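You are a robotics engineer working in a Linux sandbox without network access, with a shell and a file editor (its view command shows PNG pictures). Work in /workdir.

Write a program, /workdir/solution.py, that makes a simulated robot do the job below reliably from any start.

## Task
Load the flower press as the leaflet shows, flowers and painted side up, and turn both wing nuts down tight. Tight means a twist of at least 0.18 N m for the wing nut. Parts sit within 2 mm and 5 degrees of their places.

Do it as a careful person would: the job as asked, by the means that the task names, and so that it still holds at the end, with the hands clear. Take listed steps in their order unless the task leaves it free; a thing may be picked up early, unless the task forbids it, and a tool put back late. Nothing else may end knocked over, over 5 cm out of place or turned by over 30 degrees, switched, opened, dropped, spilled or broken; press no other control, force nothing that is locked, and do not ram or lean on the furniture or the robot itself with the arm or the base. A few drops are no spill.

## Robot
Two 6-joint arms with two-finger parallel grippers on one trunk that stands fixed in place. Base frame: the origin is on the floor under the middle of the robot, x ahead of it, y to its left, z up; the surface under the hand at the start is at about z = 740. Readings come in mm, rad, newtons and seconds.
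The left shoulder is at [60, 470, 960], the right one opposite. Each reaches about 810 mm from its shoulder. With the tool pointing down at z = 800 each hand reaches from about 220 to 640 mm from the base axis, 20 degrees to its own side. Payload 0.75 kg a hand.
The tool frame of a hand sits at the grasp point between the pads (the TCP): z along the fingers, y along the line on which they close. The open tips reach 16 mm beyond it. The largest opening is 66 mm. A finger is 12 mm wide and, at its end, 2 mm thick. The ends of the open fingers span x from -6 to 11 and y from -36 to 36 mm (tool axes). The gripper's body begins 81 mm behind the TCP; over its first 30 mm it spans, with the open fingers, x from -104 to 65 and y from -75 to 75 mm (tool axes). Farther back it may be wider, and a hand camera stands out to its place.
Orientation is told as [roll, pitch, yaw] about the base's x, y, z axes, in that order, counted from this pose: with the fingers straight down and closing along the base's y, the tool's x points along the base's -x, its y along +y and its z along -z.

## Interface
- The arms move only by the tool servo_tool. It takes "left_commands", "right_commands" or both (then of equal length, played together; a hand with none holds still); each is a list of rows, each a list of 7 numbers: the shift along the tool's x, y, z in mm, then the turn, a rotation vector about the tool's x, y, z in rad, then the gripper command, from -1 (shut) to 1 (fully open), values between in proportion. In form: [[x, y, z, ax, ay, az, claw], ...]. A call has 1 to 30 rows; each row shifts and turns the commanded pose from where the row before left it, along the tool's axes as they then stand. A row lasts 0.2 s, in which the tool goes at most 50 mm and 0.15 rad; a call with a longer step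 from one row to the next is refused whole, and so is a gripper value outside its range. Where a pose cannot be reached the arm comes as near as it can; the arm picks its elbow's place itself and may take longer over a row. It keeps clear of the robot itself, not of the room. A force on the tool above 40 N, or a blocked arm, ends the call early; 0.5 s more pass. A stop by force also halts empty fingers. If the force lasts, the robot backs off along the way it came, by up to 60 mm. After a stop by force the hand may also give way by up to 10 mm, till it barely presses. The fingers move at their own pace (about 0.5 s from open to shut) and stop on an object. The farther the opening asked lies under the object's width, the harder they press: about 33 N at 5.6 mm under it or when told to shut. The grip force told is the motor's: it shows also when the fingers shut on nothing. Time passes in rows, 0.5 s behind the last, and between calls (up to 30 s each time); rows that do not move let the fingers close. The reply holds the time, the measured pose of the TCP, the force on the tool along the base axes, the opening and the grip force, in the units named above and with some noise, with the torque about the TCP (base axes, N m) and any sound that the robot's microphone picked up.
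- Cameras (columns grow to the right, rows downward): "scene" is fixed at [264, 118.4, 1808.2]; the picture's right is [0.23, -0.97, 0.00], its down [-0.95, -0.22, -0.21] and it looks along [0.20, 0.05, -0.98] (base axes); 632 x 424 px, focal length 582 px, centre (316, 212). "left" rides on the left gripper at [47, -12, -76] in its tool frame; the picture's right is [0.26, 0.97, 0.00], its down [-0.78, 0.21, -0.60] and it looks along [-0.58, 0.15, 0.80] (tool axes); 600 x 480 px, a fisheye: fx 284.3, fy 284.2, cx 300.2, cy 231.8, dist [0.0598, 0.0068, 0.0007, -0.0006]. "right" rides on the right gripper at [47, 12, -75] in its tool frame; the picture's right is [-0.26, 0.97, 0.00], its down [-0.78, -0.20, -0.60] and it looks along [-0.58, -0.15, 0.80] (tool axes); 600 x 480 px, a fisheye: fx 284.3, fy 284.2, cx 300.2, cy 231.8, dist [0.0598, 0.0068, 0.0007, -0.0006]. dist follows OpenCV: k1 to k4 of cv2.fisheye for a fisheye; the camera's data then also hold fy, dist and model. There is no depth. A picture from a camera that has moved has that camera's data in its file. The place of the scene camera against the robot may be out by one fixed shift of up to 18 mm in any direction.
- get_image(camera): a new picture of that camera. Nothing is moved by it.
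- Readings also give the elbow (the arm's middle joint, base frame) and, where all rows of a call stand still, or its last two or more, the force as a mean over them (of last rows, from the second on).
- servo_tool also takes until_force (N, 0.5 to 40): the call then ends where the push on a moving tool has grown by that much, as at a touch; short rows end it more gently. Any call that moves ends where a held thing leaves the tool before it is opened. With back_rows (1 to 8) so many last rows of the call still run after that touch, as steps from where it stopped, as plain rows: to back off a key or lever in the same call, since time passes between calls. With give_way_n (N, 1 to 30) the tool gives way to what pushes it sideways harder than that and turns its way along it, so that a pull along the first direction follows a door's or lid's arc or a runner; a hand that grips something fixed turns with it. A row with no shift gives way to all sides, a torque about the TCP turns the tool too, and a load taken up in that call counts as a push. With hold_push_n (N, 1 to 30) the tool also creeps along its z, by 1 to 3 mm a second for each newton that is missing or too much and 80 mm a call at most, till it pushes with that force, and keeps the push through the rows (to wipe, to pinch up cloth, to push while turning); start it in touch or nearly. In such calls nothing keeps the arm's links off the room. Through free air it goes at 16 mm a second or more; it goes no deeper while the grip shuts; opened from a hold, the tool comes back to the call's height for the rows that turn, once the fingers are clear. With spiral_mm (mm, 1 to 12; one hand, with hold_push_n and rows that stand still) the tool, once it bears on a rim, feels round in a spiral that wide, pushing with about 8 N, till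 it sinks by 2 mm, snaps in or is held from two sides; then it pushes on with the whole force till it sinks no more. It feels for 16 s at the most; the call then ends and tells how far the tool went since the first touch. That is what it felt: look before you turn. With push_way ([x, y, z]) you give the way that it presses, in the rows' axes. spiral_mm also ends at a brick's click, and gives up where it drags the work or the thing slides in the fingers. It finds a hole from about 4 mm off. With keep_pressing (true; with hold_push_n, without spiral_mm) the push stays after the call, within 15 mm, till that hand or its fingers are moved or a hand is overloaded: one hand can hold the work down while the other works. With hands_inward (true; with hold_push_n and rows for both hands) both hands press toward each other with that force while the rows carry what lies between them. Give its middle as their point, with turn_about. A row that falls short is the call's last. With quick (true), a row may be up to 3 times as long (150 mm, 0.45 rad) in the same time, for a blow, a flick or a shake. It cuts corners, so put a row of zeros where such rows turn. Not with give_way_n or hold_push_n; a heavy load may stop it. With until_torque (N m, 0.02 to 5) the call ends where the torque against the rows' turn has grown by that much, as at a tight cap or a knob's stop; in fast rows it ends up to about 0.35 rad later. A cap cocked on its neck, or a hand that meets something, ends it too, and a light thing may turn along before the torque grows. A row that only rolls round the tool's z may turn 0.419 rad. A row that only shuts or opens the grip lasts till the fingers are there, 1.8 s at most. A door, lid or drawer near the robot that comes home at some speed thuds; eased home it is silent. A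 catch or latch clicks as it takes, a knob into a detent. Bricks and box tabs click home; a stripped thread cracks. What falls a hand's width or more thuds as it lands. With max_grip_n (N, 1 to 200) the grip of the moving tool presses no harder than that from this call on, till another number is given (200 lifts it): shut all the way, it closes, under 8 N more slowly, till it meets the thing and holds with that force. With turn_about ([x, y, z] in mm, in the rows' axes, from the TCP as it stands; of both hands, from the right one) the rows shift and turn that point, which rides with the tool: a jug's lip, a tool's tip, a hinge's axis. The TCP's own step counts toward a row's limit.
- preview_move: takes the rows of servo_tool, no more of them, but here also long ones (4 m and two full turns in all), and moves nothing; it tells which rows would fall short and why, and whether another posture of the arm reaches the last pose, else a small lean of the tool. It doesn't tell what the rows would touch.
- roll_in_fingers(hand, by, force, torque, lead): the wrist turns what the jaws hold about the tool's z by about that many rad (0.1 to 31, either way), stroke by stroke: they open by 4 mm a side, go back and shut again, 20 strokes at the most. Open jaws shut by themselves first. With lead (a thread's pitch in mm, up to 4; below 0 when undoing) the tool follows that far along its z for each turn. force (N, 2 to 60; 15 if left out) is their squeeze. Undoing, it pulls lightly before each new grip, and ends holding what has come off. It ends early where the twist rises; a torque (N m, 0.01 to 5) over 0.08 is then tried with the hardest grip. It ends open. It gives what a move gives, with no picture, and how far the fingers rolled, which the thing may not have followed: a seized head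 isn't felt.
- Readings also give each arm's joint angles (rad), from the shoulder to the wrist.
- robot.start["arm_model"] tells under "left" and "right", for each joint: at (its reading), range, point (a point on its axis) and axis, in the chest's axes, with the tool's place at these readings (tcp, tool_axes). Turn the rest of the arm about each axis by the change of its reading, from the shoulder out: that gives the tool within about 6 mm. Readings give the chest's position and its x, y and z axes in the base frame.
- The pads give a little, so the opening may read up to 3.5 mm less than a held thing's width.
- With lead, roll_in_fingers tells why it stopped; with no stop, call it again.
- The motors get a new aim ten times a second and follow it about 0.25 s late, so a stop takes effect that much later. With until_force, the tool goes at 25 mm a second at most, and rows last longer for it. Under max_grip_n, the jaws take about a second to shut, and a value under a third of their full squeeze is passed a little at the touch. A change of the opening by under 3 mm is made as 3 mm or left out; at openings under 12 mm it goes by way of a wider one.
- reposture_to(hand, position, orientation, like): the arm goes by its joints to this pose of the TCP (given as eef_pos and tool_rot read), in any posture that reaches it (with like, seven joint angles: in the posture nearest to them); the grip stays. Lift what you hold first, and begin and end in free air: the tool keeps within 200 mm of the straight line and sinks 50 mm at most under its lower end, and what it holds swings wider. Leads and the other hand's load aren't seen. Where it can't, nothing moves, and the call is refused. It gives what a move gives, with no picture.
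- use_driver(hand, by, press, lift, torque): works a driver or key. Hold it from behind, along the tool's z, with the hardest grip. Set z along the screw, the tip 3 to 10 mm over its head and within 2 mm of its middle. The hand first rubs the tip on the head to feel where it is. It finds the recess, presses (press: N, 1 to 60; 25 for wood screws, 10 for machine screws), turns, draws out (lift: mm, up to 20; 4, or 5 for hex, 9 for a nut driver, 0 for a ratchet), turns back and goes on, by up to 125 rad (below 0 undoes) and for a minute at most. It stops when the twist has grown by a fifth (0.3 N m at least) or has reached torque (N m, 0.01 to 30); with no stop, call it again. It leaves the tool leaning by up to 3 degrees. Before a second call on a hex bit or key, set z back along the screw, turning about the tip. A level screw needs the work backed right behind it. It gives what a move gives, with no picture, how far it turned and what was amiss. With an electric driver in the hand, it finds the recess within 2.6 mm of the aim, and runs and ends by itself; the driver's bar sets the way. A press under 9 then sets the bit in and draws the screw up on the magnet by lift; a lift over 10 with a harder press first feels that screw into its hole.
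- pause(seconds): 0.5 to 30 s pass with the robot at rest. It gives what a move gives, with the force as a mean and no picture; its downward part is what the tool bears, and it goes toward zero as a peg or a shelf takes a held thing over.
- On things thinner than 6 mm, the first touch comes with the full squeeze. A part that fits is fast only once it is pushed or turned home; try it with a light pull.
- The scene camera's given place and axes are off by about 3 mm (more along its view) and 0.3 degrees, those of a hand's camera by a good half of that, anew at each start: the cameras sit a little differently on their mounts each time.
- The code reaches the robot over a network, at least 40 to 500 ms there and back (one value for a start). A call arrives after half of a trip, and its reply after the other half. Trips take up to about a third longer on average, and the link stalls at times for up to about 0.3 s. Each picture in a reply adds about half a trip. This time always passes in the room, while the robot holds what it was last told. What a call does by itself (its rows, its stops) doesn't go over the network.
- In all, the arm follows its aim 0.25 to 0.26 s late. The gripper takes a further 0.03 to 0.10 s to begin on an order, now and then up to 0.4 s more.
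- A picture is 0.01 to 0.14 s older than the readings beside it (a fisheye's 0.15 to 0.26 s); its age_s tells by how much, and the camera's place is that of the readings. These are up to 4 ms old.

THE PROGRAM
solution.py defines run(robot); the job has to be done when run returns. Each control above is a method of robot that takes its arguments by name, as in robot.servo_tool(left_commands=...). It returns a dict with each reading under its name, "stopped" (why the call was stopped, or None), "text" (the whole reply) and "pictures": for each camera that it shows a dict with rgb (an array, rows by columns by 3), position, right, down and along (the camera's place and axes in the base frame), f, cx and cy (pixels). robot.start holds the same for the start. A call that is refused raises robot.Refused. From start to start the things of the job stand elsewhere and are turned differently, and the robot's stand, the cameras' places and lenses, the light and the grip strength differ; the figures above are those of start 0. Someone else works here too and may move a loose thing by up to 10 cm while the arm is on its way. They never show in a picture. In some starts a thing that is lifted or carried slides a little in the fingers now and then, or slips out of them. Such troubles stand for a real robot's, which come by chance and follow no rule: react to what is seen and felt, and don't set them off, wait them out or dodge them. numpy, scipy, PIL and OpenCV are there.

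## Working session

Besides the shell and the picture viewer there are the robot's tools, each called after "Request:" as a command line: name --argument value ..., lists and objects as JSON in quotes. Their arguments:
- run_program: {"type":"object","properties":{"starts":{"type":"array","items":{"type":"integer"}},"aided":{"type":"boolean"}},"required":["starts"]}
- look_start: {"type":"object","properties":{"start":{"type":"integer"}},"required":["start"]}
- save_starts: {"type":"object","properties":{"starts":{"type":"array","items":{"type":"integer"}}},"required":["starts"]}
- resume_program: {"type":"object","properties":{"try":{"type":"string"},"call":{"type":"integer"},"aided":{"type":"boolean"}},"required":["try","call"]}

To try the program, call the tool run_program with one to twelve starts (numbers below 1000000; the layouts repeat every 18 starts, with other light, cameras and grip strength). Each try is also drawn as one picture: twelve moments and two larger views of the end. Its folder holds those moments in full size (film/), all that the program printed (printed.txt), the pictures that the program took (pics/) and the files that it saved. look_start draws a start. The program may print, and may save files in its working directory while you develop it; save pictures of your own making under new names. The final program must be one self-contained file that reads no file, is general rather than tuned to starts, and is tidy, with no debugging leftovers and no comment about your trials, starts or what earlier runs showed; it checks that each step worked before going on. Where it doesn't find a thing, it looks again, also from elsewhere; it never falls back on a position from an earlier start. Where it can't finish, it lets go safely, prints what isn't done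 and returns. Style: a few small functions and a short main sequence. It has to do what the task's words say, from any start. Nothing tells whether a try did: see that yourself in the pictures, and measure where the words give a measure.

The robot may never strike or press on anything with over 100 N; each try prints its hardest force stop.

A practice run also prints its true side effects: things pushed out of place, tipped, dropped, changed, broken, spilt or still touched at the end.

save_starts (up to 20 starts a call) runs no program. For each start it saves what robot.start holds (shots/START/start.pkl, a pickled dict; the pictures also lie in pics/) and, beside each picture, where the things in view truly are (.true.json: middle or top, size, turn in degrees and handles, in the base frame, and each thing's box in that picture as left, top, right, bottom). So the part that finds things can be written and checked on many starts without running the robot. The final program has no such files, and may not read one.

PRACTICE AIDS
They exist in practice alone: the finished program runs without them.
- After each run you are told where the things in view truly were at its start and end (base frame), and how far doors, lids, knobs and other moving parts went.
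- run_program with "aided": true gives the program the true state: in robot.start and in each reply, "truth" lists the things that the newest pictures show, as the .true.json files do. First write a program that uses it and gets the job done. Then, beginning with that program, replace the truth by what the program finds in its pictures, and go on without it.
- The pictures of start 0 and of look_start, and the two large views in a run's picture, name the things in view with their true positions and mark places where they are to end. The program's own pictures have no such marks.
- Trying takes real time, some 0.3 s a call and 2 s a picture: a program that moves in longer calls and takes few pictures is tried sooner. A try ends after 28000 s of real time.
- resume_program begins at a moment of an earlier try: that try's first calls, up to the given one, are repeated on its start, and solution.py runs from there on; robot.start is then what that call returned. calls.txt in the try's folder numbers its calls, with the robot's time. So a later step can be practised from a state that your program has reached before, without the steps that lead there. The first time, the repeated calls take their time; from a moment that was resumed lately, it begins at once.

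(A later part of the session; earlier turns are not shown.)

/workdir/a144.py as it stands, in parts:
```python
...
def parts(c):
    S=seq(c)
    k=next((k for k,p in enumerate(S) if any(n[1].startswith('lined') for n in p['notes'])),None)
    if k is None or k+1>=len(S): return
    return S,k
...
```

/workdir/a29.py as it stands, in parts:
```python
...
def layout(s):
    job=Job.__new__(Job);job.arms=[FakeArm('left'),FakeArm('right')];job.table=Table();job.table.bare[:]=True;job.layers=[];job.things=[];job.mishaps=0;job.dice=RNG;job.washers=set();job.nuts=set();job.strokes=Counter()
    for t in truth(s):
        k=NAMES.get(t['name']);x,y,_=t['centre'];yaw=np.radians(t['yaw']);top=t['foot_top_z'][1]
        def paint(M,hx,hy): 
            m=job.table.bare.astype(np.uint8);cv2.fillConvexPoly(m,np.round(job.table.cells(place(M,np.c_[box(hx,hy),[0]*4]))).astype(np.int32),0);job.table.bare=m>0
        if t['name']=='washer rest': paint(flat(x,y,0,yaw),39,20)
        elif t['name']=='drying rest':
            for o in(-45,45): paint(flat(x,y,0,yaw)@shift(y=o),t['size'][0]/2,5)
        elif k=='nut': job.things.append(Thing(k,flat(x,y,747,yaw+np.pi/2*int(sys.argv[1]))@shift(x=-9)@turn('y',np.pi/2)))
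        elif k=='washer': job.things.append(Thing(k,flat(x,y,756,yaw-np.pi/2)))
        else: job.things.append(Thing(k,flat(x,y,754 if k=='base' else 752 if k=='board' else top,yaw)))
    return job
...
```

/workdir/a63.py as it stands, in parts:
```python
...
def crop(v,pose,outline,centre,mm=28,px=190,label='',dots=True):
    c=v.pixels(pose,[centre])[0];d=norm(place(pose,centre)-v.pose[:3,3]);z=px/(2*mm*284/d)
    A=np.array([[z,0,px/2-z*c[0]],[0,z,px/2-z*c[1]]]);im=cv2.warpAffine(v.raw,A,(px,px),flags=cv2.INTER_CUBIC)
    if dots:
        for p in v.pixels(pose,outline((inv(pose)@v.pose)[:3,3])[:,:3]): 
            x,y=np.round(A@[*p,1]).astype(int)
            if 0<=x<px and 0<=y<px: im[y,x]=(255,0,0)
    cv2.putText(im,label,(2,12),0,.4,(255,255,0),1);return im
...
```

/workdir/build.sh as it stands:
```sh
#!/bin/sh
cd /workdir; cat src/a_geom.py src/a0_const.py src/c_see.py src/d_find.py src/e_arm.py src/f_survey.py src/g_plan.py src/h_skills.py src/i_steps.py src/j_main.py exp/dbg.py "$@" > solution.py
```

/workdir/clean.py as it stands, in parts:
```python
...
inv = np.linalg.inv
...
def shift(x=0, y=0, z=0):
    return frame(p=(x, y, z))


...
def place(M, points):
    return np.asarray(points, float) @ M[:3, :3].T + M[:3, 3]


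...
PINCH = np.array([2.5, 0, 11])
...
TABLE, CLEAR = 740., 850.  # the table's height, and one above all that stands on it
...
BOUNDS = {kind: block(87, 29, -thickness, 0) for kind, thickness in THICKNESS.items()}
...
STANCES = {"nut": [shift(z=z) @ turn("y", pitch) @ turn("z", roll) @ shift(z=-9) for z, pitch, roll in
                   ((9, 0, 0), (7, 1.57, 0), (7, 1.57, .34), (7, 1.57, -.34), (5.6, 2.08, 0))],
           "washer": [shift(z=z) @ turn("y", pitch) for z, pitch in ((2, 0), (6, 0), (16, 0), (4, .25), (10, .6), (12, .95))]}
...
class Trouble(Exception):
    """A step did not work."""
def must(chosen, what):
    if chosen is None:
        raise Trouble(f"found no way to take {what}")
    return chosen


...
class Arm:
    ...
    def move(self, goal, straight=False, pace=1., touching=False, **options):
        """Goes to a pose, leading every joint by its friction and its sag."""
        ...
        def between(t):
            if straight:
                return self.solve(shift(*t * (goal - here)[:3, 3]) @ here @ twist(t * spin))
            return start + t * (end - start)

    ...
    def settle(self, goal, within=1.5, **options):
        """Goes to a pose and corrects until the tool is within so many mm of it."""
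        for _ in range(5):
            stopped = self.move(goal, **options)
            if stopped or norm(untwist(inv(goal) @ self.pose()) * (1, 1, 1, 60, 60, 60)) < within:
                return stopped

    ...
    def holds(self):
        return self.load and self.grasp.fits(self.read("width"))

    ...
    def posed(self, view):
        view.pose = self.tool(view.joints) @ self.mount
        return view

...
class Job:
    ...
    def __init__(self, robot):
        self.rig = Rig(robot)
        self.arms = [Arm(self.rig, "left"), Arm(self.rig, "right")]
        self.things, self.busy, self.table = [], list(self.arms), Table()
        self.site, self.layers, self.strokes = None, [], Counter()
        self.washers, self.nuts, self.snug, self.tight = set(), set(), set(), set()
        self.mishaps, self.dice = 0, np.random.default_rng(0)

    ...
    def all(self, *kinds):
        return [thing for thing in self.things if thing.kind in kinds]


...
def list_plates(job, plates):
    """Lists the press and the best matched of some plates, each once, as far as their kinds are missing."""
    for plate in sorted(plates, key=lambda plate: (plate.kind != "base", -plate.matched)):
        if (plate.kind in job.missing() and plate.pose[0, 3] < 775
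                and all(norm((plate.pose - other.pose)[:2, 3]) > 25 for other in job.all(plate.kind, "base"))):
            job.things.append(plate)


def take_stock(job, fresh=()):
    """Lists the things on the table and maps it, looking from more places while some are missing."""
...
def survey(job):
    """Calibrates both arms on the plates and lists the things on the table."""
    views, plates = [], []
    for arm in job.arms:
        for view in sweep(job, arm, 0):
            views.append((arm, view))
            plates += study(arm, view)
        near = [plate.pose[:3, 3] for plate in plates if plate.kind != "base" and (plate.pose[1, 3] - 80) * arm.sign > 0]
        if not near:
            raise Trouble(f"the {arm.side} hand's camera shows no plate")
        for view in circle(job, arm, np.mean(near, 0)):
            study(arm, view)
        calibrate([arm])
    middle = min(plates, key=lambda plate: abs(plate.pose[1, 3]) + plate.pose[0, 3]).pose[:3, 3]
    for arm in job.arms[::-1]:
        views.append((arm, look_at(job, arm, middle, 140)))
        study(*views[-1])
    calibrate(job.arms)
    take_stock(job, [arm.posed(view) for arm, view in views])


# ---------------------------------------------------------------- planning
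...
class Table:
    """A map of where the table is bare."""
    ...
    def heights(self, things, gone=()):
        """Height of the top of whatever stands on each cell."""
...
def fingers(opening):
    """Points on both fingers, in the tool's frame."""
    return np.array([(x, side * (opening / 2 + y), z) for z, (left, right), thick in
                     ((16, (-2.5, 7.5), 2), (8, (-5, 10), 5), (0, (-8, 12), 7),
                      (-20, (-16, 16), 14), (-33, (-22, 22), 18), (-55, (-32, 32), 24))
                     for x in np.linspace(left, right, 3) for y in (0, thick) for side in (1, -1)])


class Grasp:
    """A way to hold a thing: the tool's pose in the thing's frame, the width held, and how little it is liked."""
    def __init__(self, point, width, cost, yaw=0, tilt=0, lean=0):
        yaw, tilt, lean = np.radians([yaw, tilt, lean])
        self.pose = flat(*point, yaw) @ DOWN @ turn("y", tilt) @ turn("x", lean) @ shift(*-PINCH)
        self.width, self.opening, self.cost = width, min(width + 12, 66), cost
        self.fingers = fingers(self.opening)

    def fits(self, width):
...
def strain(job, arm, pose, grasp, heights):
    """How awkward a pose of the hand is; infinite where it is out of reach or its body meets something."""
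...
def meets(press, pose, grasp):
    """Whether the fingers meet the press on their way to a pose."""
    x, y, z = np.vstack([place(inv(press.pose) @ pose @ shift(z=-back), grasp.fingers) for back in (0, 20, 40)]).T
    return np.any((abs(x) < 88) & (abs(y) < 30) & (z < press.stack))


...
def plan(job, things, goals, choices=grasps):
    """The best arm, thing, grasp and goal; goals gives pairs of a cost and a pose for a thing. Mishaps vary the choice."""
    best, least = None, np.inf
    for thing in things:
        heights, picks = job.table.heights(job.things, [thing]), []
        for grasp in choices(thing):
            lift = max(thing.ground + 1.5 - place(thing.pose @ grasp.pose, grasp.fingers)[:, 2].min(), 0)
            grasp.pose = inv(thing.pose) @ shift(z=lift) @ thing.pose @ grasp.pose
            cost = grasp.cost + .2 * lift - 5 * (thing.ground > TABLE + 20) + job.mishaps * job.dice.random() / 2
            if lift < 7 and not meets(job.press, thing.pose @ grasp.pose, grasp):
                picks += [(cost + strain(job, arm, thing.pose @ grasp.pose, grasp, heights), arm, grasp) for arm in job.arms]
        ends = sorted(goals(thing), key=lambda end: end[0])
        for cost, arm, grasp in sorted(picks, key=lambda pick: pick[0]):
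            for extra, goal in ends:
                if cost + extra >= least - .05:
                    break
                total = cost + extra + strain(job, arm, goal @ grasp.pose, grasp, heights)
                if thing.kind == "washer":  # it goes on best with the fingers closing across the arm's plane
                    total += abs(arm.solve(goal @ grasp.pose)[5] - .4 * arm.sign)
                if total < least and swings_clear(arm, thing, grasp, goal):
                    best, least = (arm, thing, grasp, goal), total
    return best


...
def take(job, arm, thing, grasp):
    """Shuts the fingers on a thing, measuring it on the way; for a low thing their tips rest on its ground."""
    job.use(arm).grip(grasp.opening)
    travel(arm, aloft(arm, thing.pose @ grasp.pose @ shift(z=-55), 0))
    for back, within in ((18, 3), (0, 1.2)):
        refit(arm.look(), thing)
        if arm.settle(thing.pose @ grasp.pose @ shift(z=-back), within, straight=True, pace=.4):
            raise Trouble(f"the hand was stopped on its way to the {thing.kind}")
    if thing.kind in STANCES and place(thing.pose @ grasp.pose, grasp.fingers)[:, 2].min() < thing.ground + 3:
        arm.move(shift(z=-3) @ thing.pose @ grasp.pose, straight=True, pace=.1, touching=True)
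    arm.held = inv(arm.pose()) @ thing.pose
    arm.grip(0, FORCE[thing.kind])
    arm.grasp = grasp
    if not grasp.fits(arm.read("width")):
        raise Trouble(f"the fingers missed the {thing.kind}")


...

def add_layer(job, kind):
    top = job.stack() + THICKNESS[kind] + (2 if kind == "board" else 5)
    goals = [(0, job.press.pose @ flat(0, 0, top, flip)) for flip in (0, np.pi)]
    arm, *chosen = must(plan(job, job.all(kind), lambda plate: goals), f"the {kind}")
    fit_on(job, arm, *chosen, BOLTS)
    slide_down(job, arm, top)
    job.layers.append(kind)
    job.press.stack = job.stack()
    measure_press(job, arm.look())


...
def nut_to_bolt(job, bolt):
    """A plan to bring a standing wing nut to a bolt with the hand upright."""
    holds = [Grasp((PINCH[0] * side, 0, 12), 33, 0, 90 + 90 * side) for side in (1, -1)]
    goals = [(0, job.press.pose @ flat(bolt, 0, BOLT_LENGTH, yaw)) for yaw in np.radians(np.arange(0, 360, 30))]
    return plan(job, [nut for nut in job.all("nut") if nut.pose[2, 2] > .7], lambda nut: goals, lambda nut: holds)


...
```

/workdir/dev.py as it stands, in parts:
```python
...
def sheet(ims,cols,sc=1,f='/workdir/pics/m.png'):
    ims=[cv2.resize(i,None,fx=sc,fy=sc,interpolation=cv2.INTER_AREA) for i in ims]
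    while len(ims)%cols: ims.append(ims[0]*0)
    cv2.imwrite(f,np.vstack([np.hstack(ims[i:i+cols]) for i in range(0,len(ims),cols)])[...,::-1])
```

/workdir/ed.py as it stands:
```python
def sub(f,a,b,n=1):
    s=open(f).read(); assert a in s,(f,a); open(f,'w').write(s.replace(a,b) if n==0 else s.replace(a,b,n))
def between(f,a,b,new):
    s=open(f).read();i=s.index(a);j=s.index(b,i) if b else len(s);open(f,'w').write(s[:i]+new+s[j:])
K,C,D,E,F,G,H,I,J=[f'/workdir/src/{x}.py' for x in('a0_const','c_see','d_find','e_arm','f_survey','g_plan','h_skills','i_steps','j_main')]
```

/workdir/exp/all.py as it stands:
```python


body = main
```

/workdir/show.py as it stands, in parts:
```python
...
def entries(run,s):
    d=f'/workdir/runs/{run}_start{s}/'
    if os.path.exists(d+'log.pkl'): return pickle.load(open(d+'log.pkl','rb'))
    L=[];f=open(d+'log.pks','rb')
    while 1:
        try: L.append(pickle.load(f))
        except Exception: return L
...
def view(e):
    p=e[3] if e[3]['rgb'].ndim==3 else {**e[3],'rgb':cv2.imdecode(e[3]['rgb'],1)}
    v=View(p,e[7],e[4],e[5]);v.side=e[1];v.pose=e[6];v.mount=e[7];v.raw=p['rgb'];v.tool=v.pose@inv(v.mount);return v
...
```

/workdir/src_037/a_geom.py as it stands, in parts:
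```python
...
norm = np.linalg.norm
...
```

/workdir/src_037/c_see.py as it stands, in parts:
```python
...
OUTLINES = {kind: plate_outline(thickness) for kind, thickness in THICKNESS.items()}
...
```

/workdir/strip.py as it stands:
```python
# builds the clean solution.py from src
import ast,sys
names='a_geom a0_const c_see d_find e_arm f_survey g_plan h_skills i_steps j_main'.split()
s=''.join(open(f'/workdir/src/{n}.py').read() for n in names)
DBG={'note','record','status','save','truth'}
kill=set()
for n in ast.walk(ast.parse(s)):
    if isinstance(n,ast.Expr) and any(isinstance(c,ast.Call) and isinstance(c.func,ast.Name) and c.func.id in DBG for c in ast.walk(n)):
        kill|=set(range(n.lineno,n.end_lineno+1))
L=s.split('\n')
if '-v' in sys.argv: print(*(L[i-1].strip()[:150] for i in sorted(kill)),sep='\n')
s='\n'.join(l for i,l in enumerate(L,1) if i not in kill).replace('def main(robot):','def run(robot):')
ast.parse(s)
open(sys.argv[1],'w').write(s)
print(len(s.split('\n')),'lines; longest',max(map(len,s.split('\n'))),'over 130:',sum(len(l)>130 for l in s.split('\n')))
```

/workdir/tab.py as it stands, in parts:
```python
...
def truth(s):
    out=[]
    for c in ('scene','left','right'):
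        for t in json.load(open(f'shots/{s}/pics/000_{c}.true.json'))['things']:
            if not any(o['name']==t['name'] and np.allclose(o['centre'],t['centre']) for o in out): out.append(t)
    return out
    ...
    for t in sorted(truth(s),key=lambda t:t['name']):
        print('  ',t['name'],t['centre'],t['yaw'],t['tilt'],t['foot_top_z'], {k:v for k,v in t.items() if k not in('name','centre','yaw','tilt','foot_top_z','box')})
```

View /workdir/runs/037_start212/film.png

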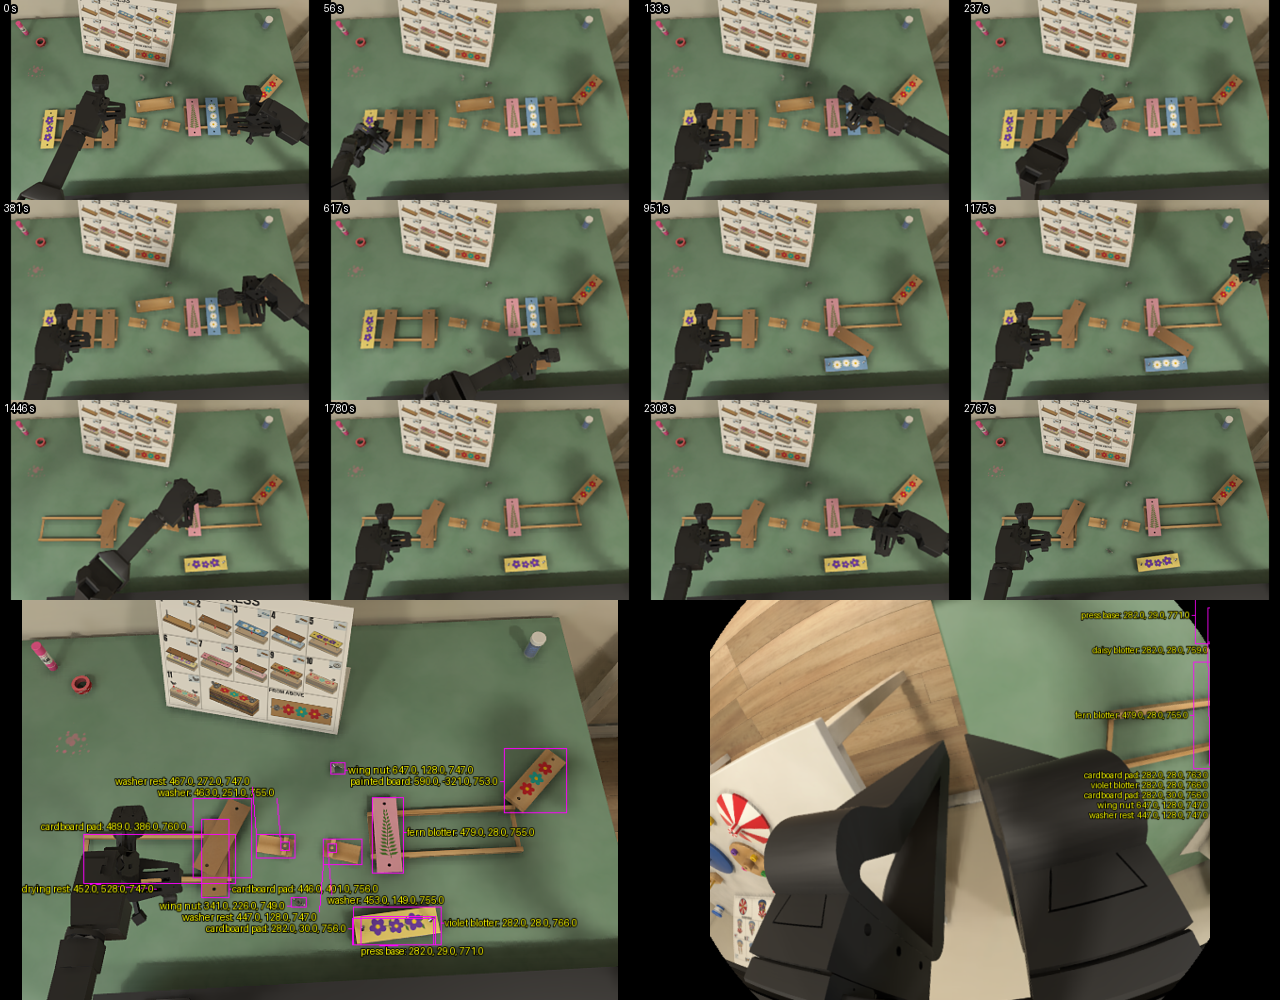

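```bash
cd /workdir && cat a92.py | head -50; cat a140.py; ls -la runs/037_start209/log.pks runs/037_start206/log.pks; for s in 200 202 207 208 214; do echo == $s; awk '/DROP/{p=1} p' runs/037_start$s/notes.txt | grep -E "STEP|TROUBLE|^plan|stopped|DROP|refit|width|at grasp|in hand" | awk '/DROP/{print} /STEP/{p=1} p' | cut -c1-200 | head -9; done
```

```text
from a63 import *
S27=[108,110,111,112,114,116,117,119,120,121,123,125]
def bolt_fits(run,starts,step):
    for s in starts:
        last=None;n='';cur='';T=None
        for e in entries(run,s):
            if e[0]=='truth': T=e[1]
            if e[0]=='pic': last=e
            if e[0]=='note':
                n=e[1]
                if n.startswith('STEP'): cur=n
            if e[0]=='fit' and n.startswith('bolts') and cur.split()[1]==step:
                yield s,cur,last,e,n,T; n=''
if __name__=='__main__':
    ims=[];D=[]
    for s,cur,e,f,n,T in bolt_fits('027',S27,sys.argv[1]):
        b=int(cur.split()[2]);v=view(e)
        D.append((s,b,e,f[2],T))
        ims.append(crop(v,f[2],bolts_outline(37,[b]),(b,0,44),16,230,f'{s} {n[6:20]}'))
    pickle.dump(D,open(f'bolts_{sys.argv[1]}.pkl','wb'))
    print(len(ims));sheet(ims[:30],6,1)
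from a92 import *
import sys
run,s,prefix,nth,k0,k1=sys.argv[1],int(sys.argv[2]),sys.argv[3],*map(int,sys.argv[4:7])
mm=float(sys.argv[7]) if len(sys.argv)>7 else 25
S=shots(entries(run,s),prefix,nth)
ims=[]
for k in range(k0,k1):
    e,F=S[k];v=view(e);T=e[-1]
    W=[(t['name'][:6],t['centre']) for t in (T[0] or []) if t['name'] in('washer','wing nut') and (t['centre'][2]>775 or 'washer' in t['name'])] if T else []
    print(k,e[1],'w',e[5],T and T[1],W,[(t['centre'],t['yaw']) for t in (T[0] or []) if 'base' in t['name']] if T else '')
    if F:
        kind,p=F[-1]
        if isinstance(kind,str): ims.append(crop(v,p,OUTLINES[kind],(0,0,0),mm,300,f'{k} {kind}'))
        else:
            b=min(BOLTS,key=lambda b:norm(place(p,(b,0,48))-v.tool[:3,3]))
            ims.append(crop(v,p,bolts_outline(kind,[b]),(b,0,44),mm,300,f'{k} bolt'))
    else: ims.append(crop(v,v.tool,None,PINCH,mm,300,f'{k}',False))
sheet(ims,5,1)
-rw-r--r-- 1 agent agent 85773707 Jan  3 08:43 runs/037_start206/log.pks
-rw-r--r-- 1 agent agent 99644616 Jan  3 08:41 runs/037_start209/log.pks
== 200
DROP board [332.2  -57.32 845.18]
STEP add_layer board t 1363.1 call 643
plan ('right', 'board', array([338., -58., 750.]), 1.0, np.float64(2.0), array([276.,  -2., 793.]))
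refit board [  0.9   -0.33   2.81 -56.56  20.27   3.87] 0.96
refit board [ 0.04  0.31  0.05 -0.86 -0.35 -0.02] 0.96
at grasp [-0.54 -0.65 -0.17  3.98 -1.89 -0.42]
in hand board [-0.11 -0.12 -0.19  0.4  -2.45  0.6 ] 0.95 53.2 [-56.96   0.27  11.18]
in hand board [-0.01  0.01  0.02 -0.02  0.8   0.35] 0.94 53.2 [-56.97   0.25  11.25]
in hand board [-0.01 -0.02  0.02 -0.72 -2.18 -0.01] 0.95 53.2 [-56.99   0.24  11.14]
== 202
DROP daisy [ 504.79 -118.23  838.62]
STEP add_layer daisy t 995.2 call 410
plan ('right', 'daisy', array([ 544., -155.,  754.]), 1.0, np.float64(1.8), array([276.,  -3., 766.]))
refit daisy [-5.34 -4.9   5.44  8.71 18.91 14.14] 0.93
refit daisy [-0.1   0.06 -0.    2.5  -0.59  0.4 ] 0.92
at grasp [-0.12  0.06  0.45 -0.79  0.92  4.19]
in hand daisy [ 0.04  0.51 -0.03  7.13  0.17  8.99] 0.88 53.5 [-57.35   0.15   8.97]
in hand daisy [ 0.04 -0.03  0.03 -3.53 -0.04 -0.95] 0.9 53.5 [-57.32   0.17   8.99]
in hand daisy [ 0.01  0.04 -0.06  2.22 -8.21  0.34] 0.87 53.5 [-57.29   0.2    8.44]
== 207
DROP daisy [363.52 -91.97 842.07]
STEP add_layer daisy t 712.9 call 264
plan ('right', 'daisy', array([371., -93., 752.]), 0.0, np.float64(1.3), array([273., -76., 766.]))
refit daisy [0.37 1.1  0.11 0.76 2.69 1.97] 0.96
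refit daisy [ 0.53 -0.33 -0.06 -1.82 -3.63 -0.24] 0.96
at grasp [ 0.32  0.2   0.03 -0.87  3.02 -3.81]
in hand daisy [-0.02  2.19  0.13  9.27 -5.22 11.99] 0.94 53.6 [-25.7    0.47  14.16]
in hand daisy [ 0.01 -0.04  0.05  0.39 -0.31  0.41] 0.96 53.6 [-25.69   0.42  14.2 ]
in hand daisy [  0.04  -0.05  -0.07  -5.94 -17.45  -0.89] 0.9 53.6 [-25.7    0.41  13.63]
== 208
DROP violet [342.63  42.64 841.82]
STEP add_layer violet t 876.3 call 393
plan ('right', 'violet', array([342.,  43., 743.]), 0.0, np.float64(1.2), array([274.,  -8., 773.]))
refit violet [-0.32  0.03  0.53  1.02 -5.9  -0.79] 0.96
refit violet [-0.19  0.27  0.04 -1.21 -1.5   0.56] 0.96
at grasp [ 0.75 -0.54 -0.68 -0.52  1.29  0.22]
in hand violet [ 0.03 -0.29  0.05 -2.54  0.91 -0.75] 0.96 53.5 [-26.25   0.27  15.02]
in hand violet [ 0.01  0.04 -0.03  0.93 -0.05 -0.28] 0.96 53.5 [-26.24   0.32  15.  ]
in hand violet [  0.04  -0.03  -0.1   -2.43 -11.95   0.12] 0.93 53.5 [-26.25   0.3   14.55]
== 214
DROP nut [ 276.57 -103.86  831.23]
STEP start_nut -70 t 1283.3 call 635
plan ('right', 'base', array([268.,   9., 754.]), 0.0, np.float64(0.1), array([309.,  15., 754.]))
refit base [-0.05 -0.58  0.07 -0.89 -0.12 -1.92] 0.9
refit base [ 0.08  0.2  -0.05 -0.52 -0.85  2.36] 0.88
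at grasp [ 0.08 -0.11  0.07 -1.07  0.39  0.34]
plan ('right', 'nut', array([ 277., -104.,  740.]), 0, np.float64(0.4), array([329., -50., 802.]))
plan ('right', 'nut', array([ 277., -104.,  740.]), 0, np.float64(0.2), array([329., -50., 802.]))
refit nut [  0.66   0.64   0.03   4.87   1.52 -13.1 ] 0.78
```

```bash
cd /workdir && sed -n 1,60p a63.py; cat > a161.py <<'E'
from a92 import *
ims=[]
for s in (209,206):
    pics=[];T=None
    for e in entries('037',s):
        if e[0]=='truth': T=e[1]
        if e[0]=='pic': pics=[e,None]
        if e[0]=='fit' and pics: pics[1]=e
        if e[0]=='note' and e[1].startswith('width') and pics[1][1]=='pad':
            v=view(pics[0]);p=pics[1][2]
            print(s,p[:3,3].round(1),'xz,yz',p[2,:2].round(2),[(t['name'],t['centre'],t['foot_top_z'],t['yaw']) for t in T if norm(np.subtract(t['centre'],p[:3,3]))<90 and ('rest' in t['name'] or 'pad' in t['name'] and t['centre'][2]<755)])
            ims.append(crop(v,p,OUTLINES['pad'],(0,0,0),110,420,f'{s} {e[1]}'))
sheet(ims,3,1)
E
python a161.py
```

```text
from show import *
def fits(run,starts,prefix):
    """(start, view, pose, note, truth) of the fits whose note begins so"""
    for s in starts:
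        last=None;n=None
        for e in entries(run,s):
            if e[0]=='truth': T=e[1]
            if e[0]=='pic': last=e
            if e[0]=='note': n=e[1]
            if e[0]=='fit' and n.startswith(prefix): yield s,last,e,n,T
def crop(v,pose,outline,centre,mm=28,px=190,label='',dots=True):
    c=v.pixels(pose,[centre])[0];d=norm(place(pose,centre)-v.pose[:3,3]);z=px/(2*mm*284/d)
    A=np.array([[z,0,px/2-z*c[0]],[0,z,px/2-z*c[1]]]);im=cv2.warpAffine(v.raw,A,(px,px),flags=cv2.INTER_CUBIC)
    if dots:
        for p in v.pixels(pose,outline((inv(pose)@v.pose)[:3,3])[:,:3]): 
            x,y=np.round(A@[*p,1]).astype(int)
            if 0<=x<px and 0<=y<px: im[y,x]=(255,0,0)
    cv2.putText(im,label,(2,12),0,.4,(255,255,0),1);return im
ALL=[0,1,2,4,5,6,7,10,14]
if __name__=='__main__':
    import re
    ims=[]
    for s,e,f,n,T in fits('026',ALL,sys.argv[1]):
        m=float(re.search(r'\] (\d\.\d+)',n).group(1))
        if eval(sys.argv[2]): ims.append(crop(view(e),f[2],OUTLINES[f[1]],(0,0,9 if f[1]=='nut' else 0),28 if f[1]=='nut' else 16,200,f'{s} {m}'))
    print(len(ims));sheet(ims[:42],7,1)
209 [361.6  36.9 747.3] xz,yz [ 0.   -0.13] [('cardboard pad', [370.0, 37.0, 745.0], [740.0, 751.0], -65.0), ('washer rest', [416.0, 67.0, 747.0], [740.0, 754.0], -91.0)]
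209 [362.   37.6 747.9] xz,yz [-0.01 -0.13] [('cardboard pad', [370.0, 37.0, 745.0], [740.0, 751.0], -65.0), ('washer rest', [416.0, 67.0, 747.0], [740.0, 754.0], -91.0)]
206 [344.1 -55.4 751.7] xz,yz [-0.   -0.29] [('cardboard pad', [348.0, -57.0, 750.0], [740.0, 760.0], 70.0), ('washer rest', [393.0, -65.0, 747.0], [740.0, 754.0], -99.0)]
206 [334.6 -53.  747.3] xz,yz [-0.   -0.11] [('cardboard pad', [338.0, -54.0, 745.0], [740.0, 750.0], 74.0), ('washer rest', [388.0, -65.0, 747.0], [740.0, 754.0], -98.0)]
206 [333.9 -53.1 744.1] xz,yz [-0.  0.] [('cardboard pad', [337.0, -54.0, 742.0], [740.0, 744.0], 75.0), ('washer rest', [388.0, -65.0, 747.0], [740.0, 754.0], -98.0)]
```

View /workdir/pics/m.png

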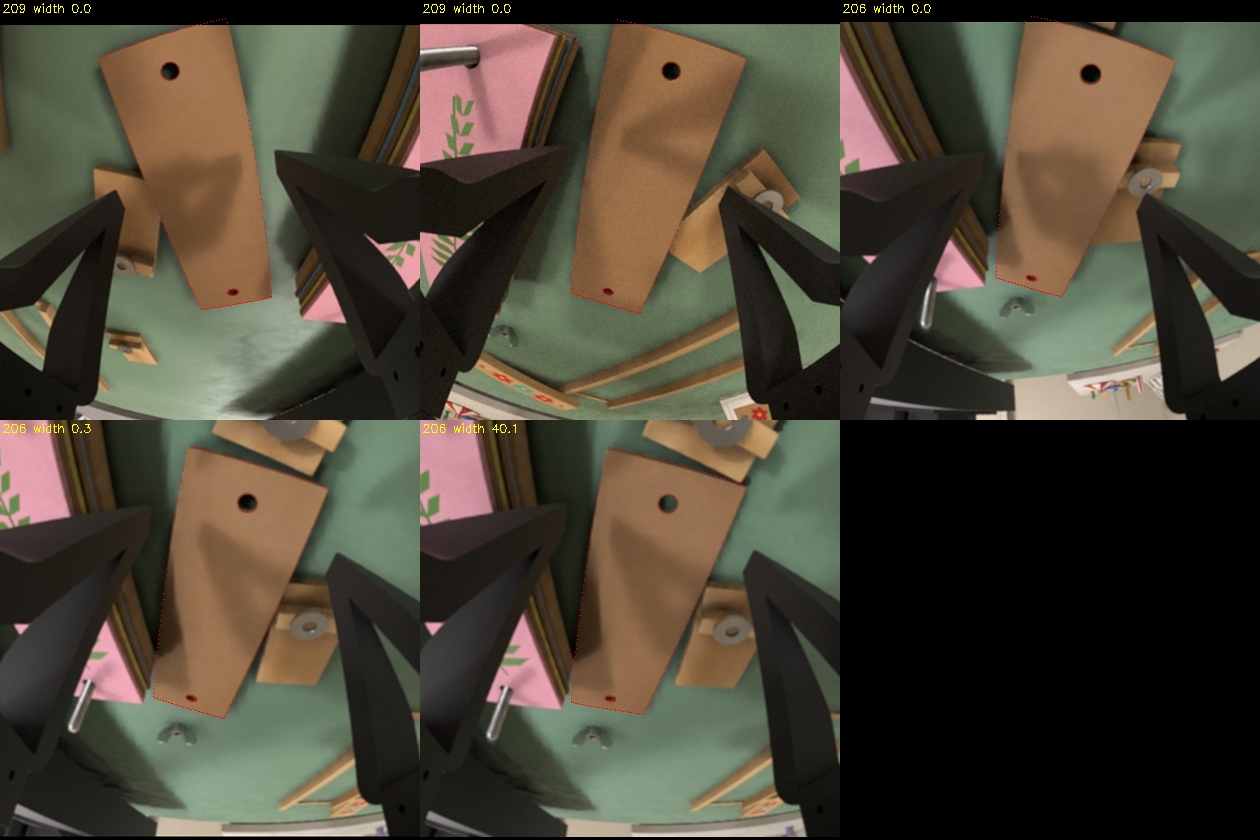

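```bash
cd /workdir && cat > e18.py <<'E'
from ed import *
sub(G,'''        self.fingers = fingers(self.opening)
''','''        self.fingers, self.lift = fingers(self.opening), 0

    def keep_off_ground(self, thing):
        """Raises the grasp just so far that the fingertips stay above a thing's ground; gives the tool's pose."""
        pose = shift(z=-self.lift) @ thing.pose @ self.pose
        self.lift = max(thing.ground + 1.5 - place(pose, self.fingers)[:, 2].min(), 0)
        self.pose = inv(thing.pose) @ shift(z=self.lift) @ pose
        return thing.pose @ self.pose
''')
between(G,"        heights, picks = job.table.heights(job.things, [thing]), []","        ends = sorted(",'''        heights, whim, picks = job.table.heights(job.things, [thing]), job.dice.random(), []
        for grasp in choices(thing):
            pose = grasp.keep_off_ground(thing)
            cost = grasp.cost + .2 * grasp.lift - 5 * (thing.ground > TABLE + 20) + job.mishaps * (whim + job.dice.random() / 2)
            if grasp.lift < 7 and not meets(job.press, pose, grasp):
                picks += [(cost + strain(job, arm, pose, grasp, heights), arm, grasp) for arm in job.arms]
''')
sub(H,'''        if arm.settle(thing.pose @ grasp.pose @ shift(z=-back), within, straight=True, pace=.4):
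            raise Trouble(f"the hand was stopped on its way to the {thing.kind}")
    if thing.kind in STANCES and place(thing.pose @ grasp.pose, grasp.fingers)[:, 2].min() < thing.ground + 3:
        arm.move(shift(z=-3) @ thing.pose @ grasp.pose, straight=True, pace=.1, touching=True)
''','''        goal = grasp.keep_off_ground(thing)
        if arm.settle(goal @ shift(z=-back), within, straight=True, pace=.4):
            raise Trouble(f"the hand was stopped on its way to the {thing.kind}")
    if thing.kind != "board" and place(goal, grasp.fingers)[:, 2].min() < thing.ground + 3:
        arm.move(shift(z=-3) @ goal, straight=True, pace=.1, touching=True)
''')
sub(F,'''            job.things.append(plate)
''','''            plate.pose = shift(z=max(TABLE - place(plate.pose, BOUNDS[plate.kind])[:, 2].min(), 0)) @ plate.pose
            job.things.append(plate)
''')
sub(F,'''        self.things, self.busy, self.table = [], list(self.arms), Table()
''','''        self.things, self.homes, self.busy, self.table = [], [], list(self.arms), Table()
''')
sub(F,'''    take_stock(job, [arm.posed(view) for arm, view in views])
''','''    take_stock(job, [arm.posed(view) for arm, view in views])
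    job.homes = [thing.pose for thing in job.things]
''')
sub(I,'''def add_layer(job, kind):
''','''def add_layer(job, kind):
    """Lays a plate on the stack; of the pads first one that has strayed from its place, as it may lie on other parts."""
''')
sub(I,'''    arm, *chosen = must(plan(job, job.all(kind), lambda plate: goals), f"the {kind}")
''','''    strays = [plate for plate in job.all(kind) if all(norm((plate.pose - home)[:2, 3]) > 12 for home in job.homes)]
    arm, *chosen = must(plan(job, strays, lambda plate: goals) or plan(job, job.all(kind), lambda plate: goals), f"the {kind}")
''')
sub(I,'''    holds = [Grasp((PINCH[0] * side, 0, 12), 33, 0, 90 + 90 * side) for side in (1, -1)]
''','''    def holds(nut):
        return [Grasp((PINCH[0] * side, 0, 12), 33, 0, 90 + 90 * side) for side in (1, -1)]

''')
sub(I,"lambda nut: goals, lambda nut: holds)","lambda nut: goals, holds)")
sub('/workdir/a29.py',"job.layers=[];","job.layers=[];job.homes=[];")
E
python e18.py; ./build.sh exp/all.py; python strip.py clean.py; python lint.py | grep -v "unused local"
cat > a162.py <<'E'
import re,sys,glob,collections,numpy as np
np.set_printoptions(precision=2,suppress=True,linewidth=200)
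D=collections.defaultdict(list)
for f in sorted(glob.glob(f'runs/{sys.argv[1]}_*/notes.txt')):
    cur='';s=f.split('start')[1].split('/')[0]
    for l in open(f):
        if l.startswith('STEP'): cur=l.split()[1]
        m=re.search(r'\] (-?\d\.\d+)',l)
        if l.startswith(('bolts','press ')): D[l.split()[0]+':'+cur].append((float(m[1]),s))
        if l.startswith('refit'): D['refit '+l.split()[1]].append((float(m[1]),s))
        if l.startswith('in hand'): D['in hand '+l.split()[2]].append((float(m[1]),s))
        if l.startswith('SUNK'): D['dip '+l.split()[1]].append((-float(m[1]),s))
        if l.startswith('lined up'): D['lined '+cur].append((-int(l.split()[2]),s))
        if l.startswith('nut '): D['nut_on '+cur].append((float(l.split()[-1]),s))
        if l.startswith('seated'): D['seated '+cur].append((round(float(l.split()[-3])*float(l.split()[-2]),2),s))
for k,v in sorted(D.items()): v.sort();print(k,len(v),'med',v[len(v)//2][0],' '.join(f'{a}({b})' for a,b in v[:6]))
E
python a162.py 037
```

```text
1608 lines; longest 130 over 130: 0
unused {'restore', 'plate_outline', 'run'}
bolts:add_layer 106 med 0.74 0.47(206) 0.55(201) 0.56(210) 0.57(206) 0.58(206) 0.58(208)
bolts:add_washer 22 med 0.66 0.61(208) 0.61(208) 0.61(214) 0.62(200) 0.62(209) 0.63(210)
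bolts:start_nut 22 med 0.81 0.73(202) 0.79(200) 0.79(200) 0.79(204) 0.79(206) 0.79(210)
dip board 11 med -0.015 -0.015(200) -0.015(201) -0.015(202) -0.015(204) -0.015(206) -0.015(207)
dip daisy 12 med -0.015 -0.015(200) -0.015(201) -0.015(202) -0.015(204) -0.015(206) -0.015(207)
dip fern 12 med -0.015 -0.026(206) -0.015(200) -0.015(201) -0.015(202) -0.015(204) -0.015(206)
dip nut 26 med -0.015 -0.036(202) -0.026(200) -0.026(201) -0.026(202) -0.015(200) -0.015(200)
dip pad 49 med -0.015 -0.036(208) -0.026(206) -0.026(208) -0.015(200) -0.015(200) -0.015(200)
dip violet 12 med -0.015 -0.015(200) -0.015(201) -0.015(202) -0.015(204) -0.015(206) -0.015(207)
dip washer 28 med -0.015 -0.036(206) -0.026(202) -0.026(206) -0.026(209) -0.026(210) -0.026(214)
in hand base 26 med 0.81 0.7(202) 0.71(201) 0.71(202) 0.74(214) 0.75(201) 0.76(200)
in hand board 45 med 0.94 0.8(210) 0.81(200) 0.85(207) 0.86(202) 0.86(214) 0.87(201)
in hand daisy 50 med 0.91 0.86(202) 0.86(208) 0.87(200) 0.87(202) 0.88(200) 0.88(200)
in hand fern 46 med 0.9 0.8(208) 0.83(208) 0.83(208) 0.84(206) 0.84(209) 0.84(210)
in hand nut 124 med 0.75 0.44(209) 0.53(207) 0.55(204) 0.55(212) 0.56(200) 0.56(202)
in hand pad 192 med 0.9 0.79(206) 0.79(206) 0.81(213) 0.83(206) 0.84(208) 0.84(208)
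in hand violet 49 med 0.91 0.82(213) 0.84(213) 0.86(204) 0.87(201) 0.87(207) 0.87(210)
in hand washer 72 med 0.7 0.4(206) 0.48(204) 0.49(210) 0.5(200) 0.51(201) 0.51(206)
lined add_layer 92 med -4 -17(202) -13(208) -10(207) -9(200) -9(204) -9(206)
lined add_washer 22 med -2 -8(202) -7(204) -7(214) -6(209) -4(201) -4(206)
lined start_nut 22 med -3 -9(202) -8(207) -8(208) -7(206) -7(207) -6(200)
nut_on start_nut 26 med 0.82 0.24(214) 0.28(214) 0.31(210) 0.69(210) 0.78(210) 0.79(201)
press:add_layer 204 med 0.79 0.5(201) 0.53(206) 0.57(201) 0.57(201) 0.57(210) 0.59(213)
press:add_washer 45 med 0.72 0.5(210) 0.56(206) 0.6(202) 0.66(207) 0.67(204) 0.67(209)
press:bring_base 13 med 0.92 0.83(204) 0.89(206) 0.89(210) 0.9(213) 0.91(201) 0.91(207)
press:start_nut 71 med 0.74 0.51(201) 0.57(209) 0.58(210) 0.58(214) 0.61(200) 0.62(204)
refit base 40 med 0.84 0.67(201) 0.71(209) 0.72(214) 0.73(212) 0.74(204) 0.75(202)
refit board 24 med 0.96 0.91(204) 0.94(209) 0.95(201) 0.95(204) 0.95(206) 0.96(200)
refit daisy 28 med 0.96 0.92(202) 0.92(208) 0.93(200) 0.93(201) 0.93(202) 0.94(202)
refit fern 24 med 0.92 0.86(204) 0.87(201) 0.88(204) 0.88(208) 0.88(213) 0.9(206)
refit nut 107 med 0.66 0.0(213) 0.03(210) 0.5(209) 0.51(202) 0.52(209) 0.53(202)
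refit pad 119 med 0.93 0.36(212) 0.51(212) 0.51(212) 0.51(212) 0.51(212) 0.86(206)
refit violet 26 med 0.93 0.86(214) 0.9(204) 0.9(208) 0.9(214) 0.91(210) 0.91(210)
refit washer 44 med 0.84 0.62(209) 0.68(200) 0.72(202) 0.75(202) 0.75(204) 0.76(200)
seated add_washer 23 med 0.83 0.54(206) 0.83(200) 0.83(200) 0.83(201) 0.83(201) 0.83(202)
seated start_nut 25 med 0.83 0.79(202) 0.81(210) 0.81(214) 0.83(200) 0.83(200) 0.83(201)
```

```bash
cd /workdir && grep -B8 -m1 "fingers missed the nut" runs/037_start200/notes.txt | cut -c1-200; echo; grep -B12 -A4 -m1 "SUNK pad.* 0.036" runs/037_start208/notes.txt | cut -c1-200; echo; grep -B14 -A8 -m1 "SUNK washer.* 0.036" runs/037_start206/notes.txt | cut -c1-200; for s in 202 204 210 213; do echo == $s; grep -B6 "TROUBLE the" runs/037_start$s/notes.txt | cut -c1-160; done
```

```text
set down [-0.2  -0.49  0.98 -1.47 -2.8   0.41]
small [ 399.5 -135.   750. ] [0.74, 0.6, 0.42] ('nut', array([ 390.73, -134.14,  746.83]), np.float64(-0.0))
plan ('right', 'nut', array([ 391., -134.,  747.]), 0, np.float64(2.3), array([ 400., -135.,  741.]))
refit nut [   0.15   -0.05   -0.45   -9.14    5.3  -341.33] 0.69
refit nut [   0.15    0.21    0.05   11.68   29.29 -337.56] 0.82
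at grasp [-1.54  1.39 -1.37 -3.99 -8.16 -3.97]
stopped right stopped in row 1 (right hand): the held thing left the tool; the commanded pose is now the measured one []
width 0.0
TROUBLE the fingers missed the nut

bolts [ 0.01 -0.13  0.02 -0.1  -0.26 -1.46] 0.58
refit pad [-0.16  0.31  0.57  7.64  2.12  1.32] 0.93
refit pad [ 0.   -0.03  0.16 -1.54  2.13 -2.17] 0.92
at grasp [-0.79  0.26  0.06 -0.04 -2.53  0.21]
in hand pad [-0.05  0.48 -0.09 -0.21 -1.87  3.19] 0.93 53.5 [-24.74   0.14   8.86]
in hand pad [-0.02  0.05  0.02 -1.03 -0.83 -0.38] 0.9 53.5 [-24.75   0.2    8.86]
lined up 6 [ 0.2   0.04  0.13 -0.17] [7.45 6.6 ]
in hand pad [-0.39 -0.    0.02 -0.9  -2.35 -0.09] 0.91 53.5 [-25.14   0.2    8.81]
SUNK pad [-1.61 -1.27] 0.015 [2.9, 5.5, 6.5]
in hand pad [ -0.09   0.02  -1.48 -45.53  -3.27   0.49] 0.92 53.4 [-25.22   0.1    7.24]
SUNK pad [-1.54 -1.17] 0.026 [0.0, -1.6, 7.0]
in hand pad [ -0.05   0.01  -0.06  -1.17 -17.05   0.44] 0.84 53.4 [-25.2    0.09   6.71]
SUNK pad [15.03 14.01] 0.036 [0.5, -1.1, -0.2]
in hand pad [ 0.   -0.01  0.    1.38  0.12  0.06] 0.88 53.4 [-25.2    0.09   6.71]
press [-1.9   0.89  0.67  0.29 -6.68 -8.11] 0.86
STEP add_layer daisy t 559.7 call 245
plan ('right', 'daisy', array([ 561., -130.,  755.]), 0.4444444444444444, np.float64(0.7), array([276., -10., 766.]))

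plan ('right', 'washer', array([383., -42., 756.]), 0.0, np.float64(2.8), array([273., -25., 798.]))
refit washer [-0.29  0.55 -0.08 -0.01 -4.29 -0.01] 0.88
refit washer [-0.26 -0.11 -0.1  -0.1  -5.   -0.03] 0.81
at grasp [-0.65  0.1  -0.02 -0.55 -3.13  2.18]
in hand washer [ -0.09   0.14  -0.04   2.89 -15.56   0.01] 0.8 16.7 [ 3.1   0.03 10.98]
press [ 0.11 -0.57  0.1   0.23 -0.12 -1.49] 0.77
bolts [ 0.05 -0.21  0.   -0.16  0.14 -0.24] 0.7
in hand washer [ 0.12 -0.12 -0.03  1.96 -8.51  0.  ] 0.83 16.7 [ 3.22 -0.09 10.96]
lined up 0 [-0.02 -0.03] [5.71]
in hand washer [-0.51  0.17 -0.   -0.37 50.78  0.28] 0.68 16.7 [ 2.7   0.08 10.92]
SUNK washer [-0.56] 0.015 [-6.1, -12.7, 0.7]
in hand washer [ -0.21  -0.36  -0.02   1.16 -83.43  -0.4 ] 0.4 15.6 [ 2.5  -0.29 10.92]
SUNK washer [3.23] 0.026 [-6.6, -16.0, 3.0]
in hand washer [  -0.33   -0.33   -0.26    2.19 -167.2    -0.72] 0.52 15.6 [ 2.19 -0.62 10.66]
SUNK washer [3.65] 0.036 [-4.9, -10.1, 2.8]
press [-0.53  0.36  0.22 -0.   -1.34 -2.47] 0.79
seated [ 2.05 -0.34  0.88] 0.54 1.0 0.04
press [ 1.27 -0.41  0.1   0.27  1.38 -0.18] 0.84
seated [ 0.41 -0.46 -0.27] 0.83 1.0 0.04
STEP add_washer 70 t 1867.1 call 880
plan ('left', 'washer', array([367.,  48., 756.]), 0.0, np.float64(3.3), array([270., 116., 798.]))
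refit washer [-0.27 -0.76 -0.13  1.21 -6.64  0.01] 0.87
refit washer [-0.32 -0.27 -0.16  0.19 -7.94 -0.2 ] 0.82
== 202
plan ('left', 'nut', array([348., 205., 747.]), 0, np.float64(2.2), array([ 280., -180.,  741.]))
refit nut [   0.15    0.62    0.29  -15.48    7.4  -342.58] 0.64
refit nut [   0.13    0.2    -0.1     6.65   17.03 -338.11] 0.72
at grasp [ 0.46 -1.04  0.12  4.2   0.97  3.95]
in hand nut [  0.29  -0.75   0.14  -1.57 -13.17   3.21] 0.75 31.8 [12.65  0.35 17.25]
stopped left stopped in row 5 (left hand): the held thing left the tool; the commanded pose is now the measured one []
TROUBLE the arm was stopped on its way
== 204
bolts [-0.03 -0.52 -0.01  0.02  0.   -5.07] 0.74
refit fern [-0.66  0.    0.48  5.33 -5.84 -5.43] 0.86
refit fern [-0.27 -0.26 -0.04  1.71  1.81  1.24] 0.92
at grasp [-0.17  0.46 -0.73 -2.35 -2.16  0.42]
in hand fern [-0.11  0.84  0.24  5.11 -1.19  9.55] 0.94 53.8 [-56.74  -0.26  20.96]
stopped right stopped in row 6 (right hand): the held thing left the tool; the commanded pose is now the measured one []
TROUBLE the arm was stopped on its way
== 210
bolts [ 0.01 -0.09  0.01  0.03 -0.07  1.02] 0.58
refit pad [ 0.33 -0.33 -1.1   0.67 -6.35 -2.37] 0.93
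refit pad [-0.33  0.18  0.01 -1.47 -1.17  0.47] 0.94
at grasp [ 0.57 -0.13  0.65  0.05  2.72 -1.22]
in hand pad [ 0.06 -0.    0.32 -0.6   3.15 -0.84] 0.91 53.4 [-26.05   0.12   8.68]
stopped left stopped in row 7 (left hand): the held thing left the tool; the commanded pose is now the measured one []
TROUBLE the arm was stopped on its way
--
press [-0.15  0.84  0.06  1.    0.43  3.53] 0.7
STEP start_nut 70 t 1273.3 call 625
plan ('right', 'nut', array([ 281., -179.,  740.]), 0, np.float64(0.7), array([289.,  69., 802.]))
plan ('right', 'nut', array([ 281., -179.,  740.]), 0, np.float64(0.7), array([289.,  69., 802.]))
refit nut [ 0.13  0.24  0.04  0.93 -1.44 15.53] 0.8
refit nut [  6.32   5.05   0.02  -0.19  -0.65 339.99] 0.03
TROUBLE the nut is not where it was
== 213
in hand nut [ 0.11 -0.72  0.07 -2.03  8.08 11.92] 0.62 32.6 [13.99  0.19 12.69]
in hand nut [-0.1   0.33  0.08  1.03  3.94 -6.24] 0.65 32.6 [13.89  0.45 12.72]
set down [-0.48 -0.13  0.4   5.26  5.26  4.3 ]
small [306.86 341.86 750.  ] [0.65] ('nut', array([313.96, 348.47, 740.01]), np.float64(1.0))
plan ('left', 'nut', array([417., 193., 747.]), 0, np.float64(3.3), array([430., 180., 741.]))
refit nut [-0.   -7.07  0.02  0.    0.    0.  ] 0.0
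TROUBLE the nut is not where it was
```

```bash
cd /workdir; cat tab.py | head -20; python - <<'E'
from tab import truth
for s in range(18):
    T=truth(s);o=[]
    for n in('press base','washer rest','wing nut','painted board','drying rest'):
        o.append(n.split()[0][:4]+' '+' '.join('(%d,%d,%d)'%(*t['centre'][:2],t['yaw']) for t in T if t['name']==n))
    print(s,*o)
print({t['name']:t['size'] for t in T})
E
```

```text
import json,pickle,numpy as np
def truth(s):
    out=[]
    for c in ('scene','left','right'):
        for t in json.load(open(f'shots/{s}/pics/000_{c}.true.json'))['things']:
            if not any(o['name']==t['name'] and np.allclose(o['centre'],t['centre']) for o in out): out.append(t)
    return out
if __name__=='__main__':
  for s in range(18):
    d=pickle.load(open(f'shots/{s}/start.pkl','rb'))
    print('==',s,d['left_eef_pos'],d['right_eef_pos'],d['chest position'],d['pictures']['scene']['position'],d['pictures']['scene']['f'], d['arm_model']['left']['point'][1], d['arm_model']['right']['point'][1])
    for t in sorted(truth(s),key=lambda t:t['name']):
        print('  ',t['name'],t['centre'],t['yaw'],t['tilt'],t['foot_top_z'], {k:v for k,v in t.items() if k not in('name','centre','yaw','tilt','foot_top_z','box')})
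0 pres (584,164,34) wash (341,76,-95) (437,220,-88) wing (428,77,176) (306,-7,52) pain (408,-216,172) dryi (527,-126,-89)
1 pres (523,31,-143) wash (392,126,-93) (386,-13,-91) wing (293,60,-63) (343,-92,-23) pain (513,-486,-103) dryi (519,-264,-96)
2 pres (603,96,-102) wash (384,103,-73) (506,157,-109) wing (514,12,146) (266,186,174) pain (436,-380,-95) dryi (594,-192,-81)
3 pres (552,28,5) wash (400,-46,-90) (333,-9,-73) wing (393,263,-164) (321,210,139) pain (603,-342,-176) dryi (563,-231,-96)
4 pres (606,59,40) wash (382,82,-107) (477,23,-105) wing (474,103,91) (361,196,-134) pain (504,-487,26) dryi (592,-243,-83)
5 pres (493,27,103) wash (381,69,-115) (395,-86,-75) wing (294,264,12) (537,-99,92) pain (426,-465,51) dryi (497,-301,-91)
6 pres (615,98,-138) wash (483,169,-94) (459,27,-85) wing (408,95,90) (386,4,156) pain (530,-357,-123) dryi (557,-200,-95)
7 pres (364,105,100) wash (473,144,-70) (580,193,-73) wing (640,124,-178) (325,-41,-149) pain (639,-344,157) dryi (538,433,-106)
8 pres (551,-50,-19) wash (379,67,-114) (393,-65,-99) wing (352,212,122) (299,102,69) pain (557,-536,-90) dryi (497,-333,-102)
9 pres (466,6,-88) wash (339,60,-62) (361,-52,-88) wing (587,-53,-81) (390,131,-7) pain (356,-419,12) dryi (581,-283,-78)
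10 pres (537,130,100) wash (350,188,-73) (447,117,-84) wing (257,28,7) (255,225,-113) pain (443,-323,58) dryi (493,442,-80)
11 pres (329,298,-89) wash (415,257,-73) (416,67,-91) wing (405,-62,21) (559,54,-173) pain (434,-308,-6) dryi (548,375,-84)
12 pres (620,113,-118) wash (390,88,-86) (493,77,-68) wing (360,-21,-144) (419,293,120) pain (723,-349,175) dryi (539,431,-88)
13 pres (646,124,-100) wash (405,85,-63) (540,122,-108) wing (414,279,93) (312,94,77) pain (624,-435,-157) dryi (580,-188,-79)
14 pres (546,192,-85) wash (467,272,-102) (447,128,-106) wing (647,128,-64) (684,246,-164) pain (590,-321,134) dryi (478,-99,-90)
15 pres (524,101,16) wash (338,168,-86) (398,58,-88) wing (329,367,-119) (412,189,-45) pain (314,-111,67) dryi (421,-176,-108)
16 pres (555,1,72) wash (359,106,-85) (422,-56,-80) wing (334,-80,164) (276,-79,80) pain (432,-418,135) dryi (509,-299,-86)
17 pres (528,77,-84) wash (402,102,-98) (449,2,-93) wing (617,120,77) (323,-15,-50) pain (677,-396,139) dryi (404,-227,-81)
{'press base': [170.0, 54.0, 62.0], 'cardboard pad': [170.0, 54.0, 4.0], 'daisy blotter': [170.0, 54.0, 3.0], 'violet blotter': [170.0, 54.0, 3.0], 'fern blotter': [170.0, 54.0, 3.0], 'painted board': [170.0, 54.0, 12.0], 'washer': [18.0, 18.0, 2.0], 'wing nut': [34.0, 14.0, 18.0], 'drying rest': [330.0, 106.0, 14.0], 'washer rest': [78.0, 40.0, 14.0]}
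```

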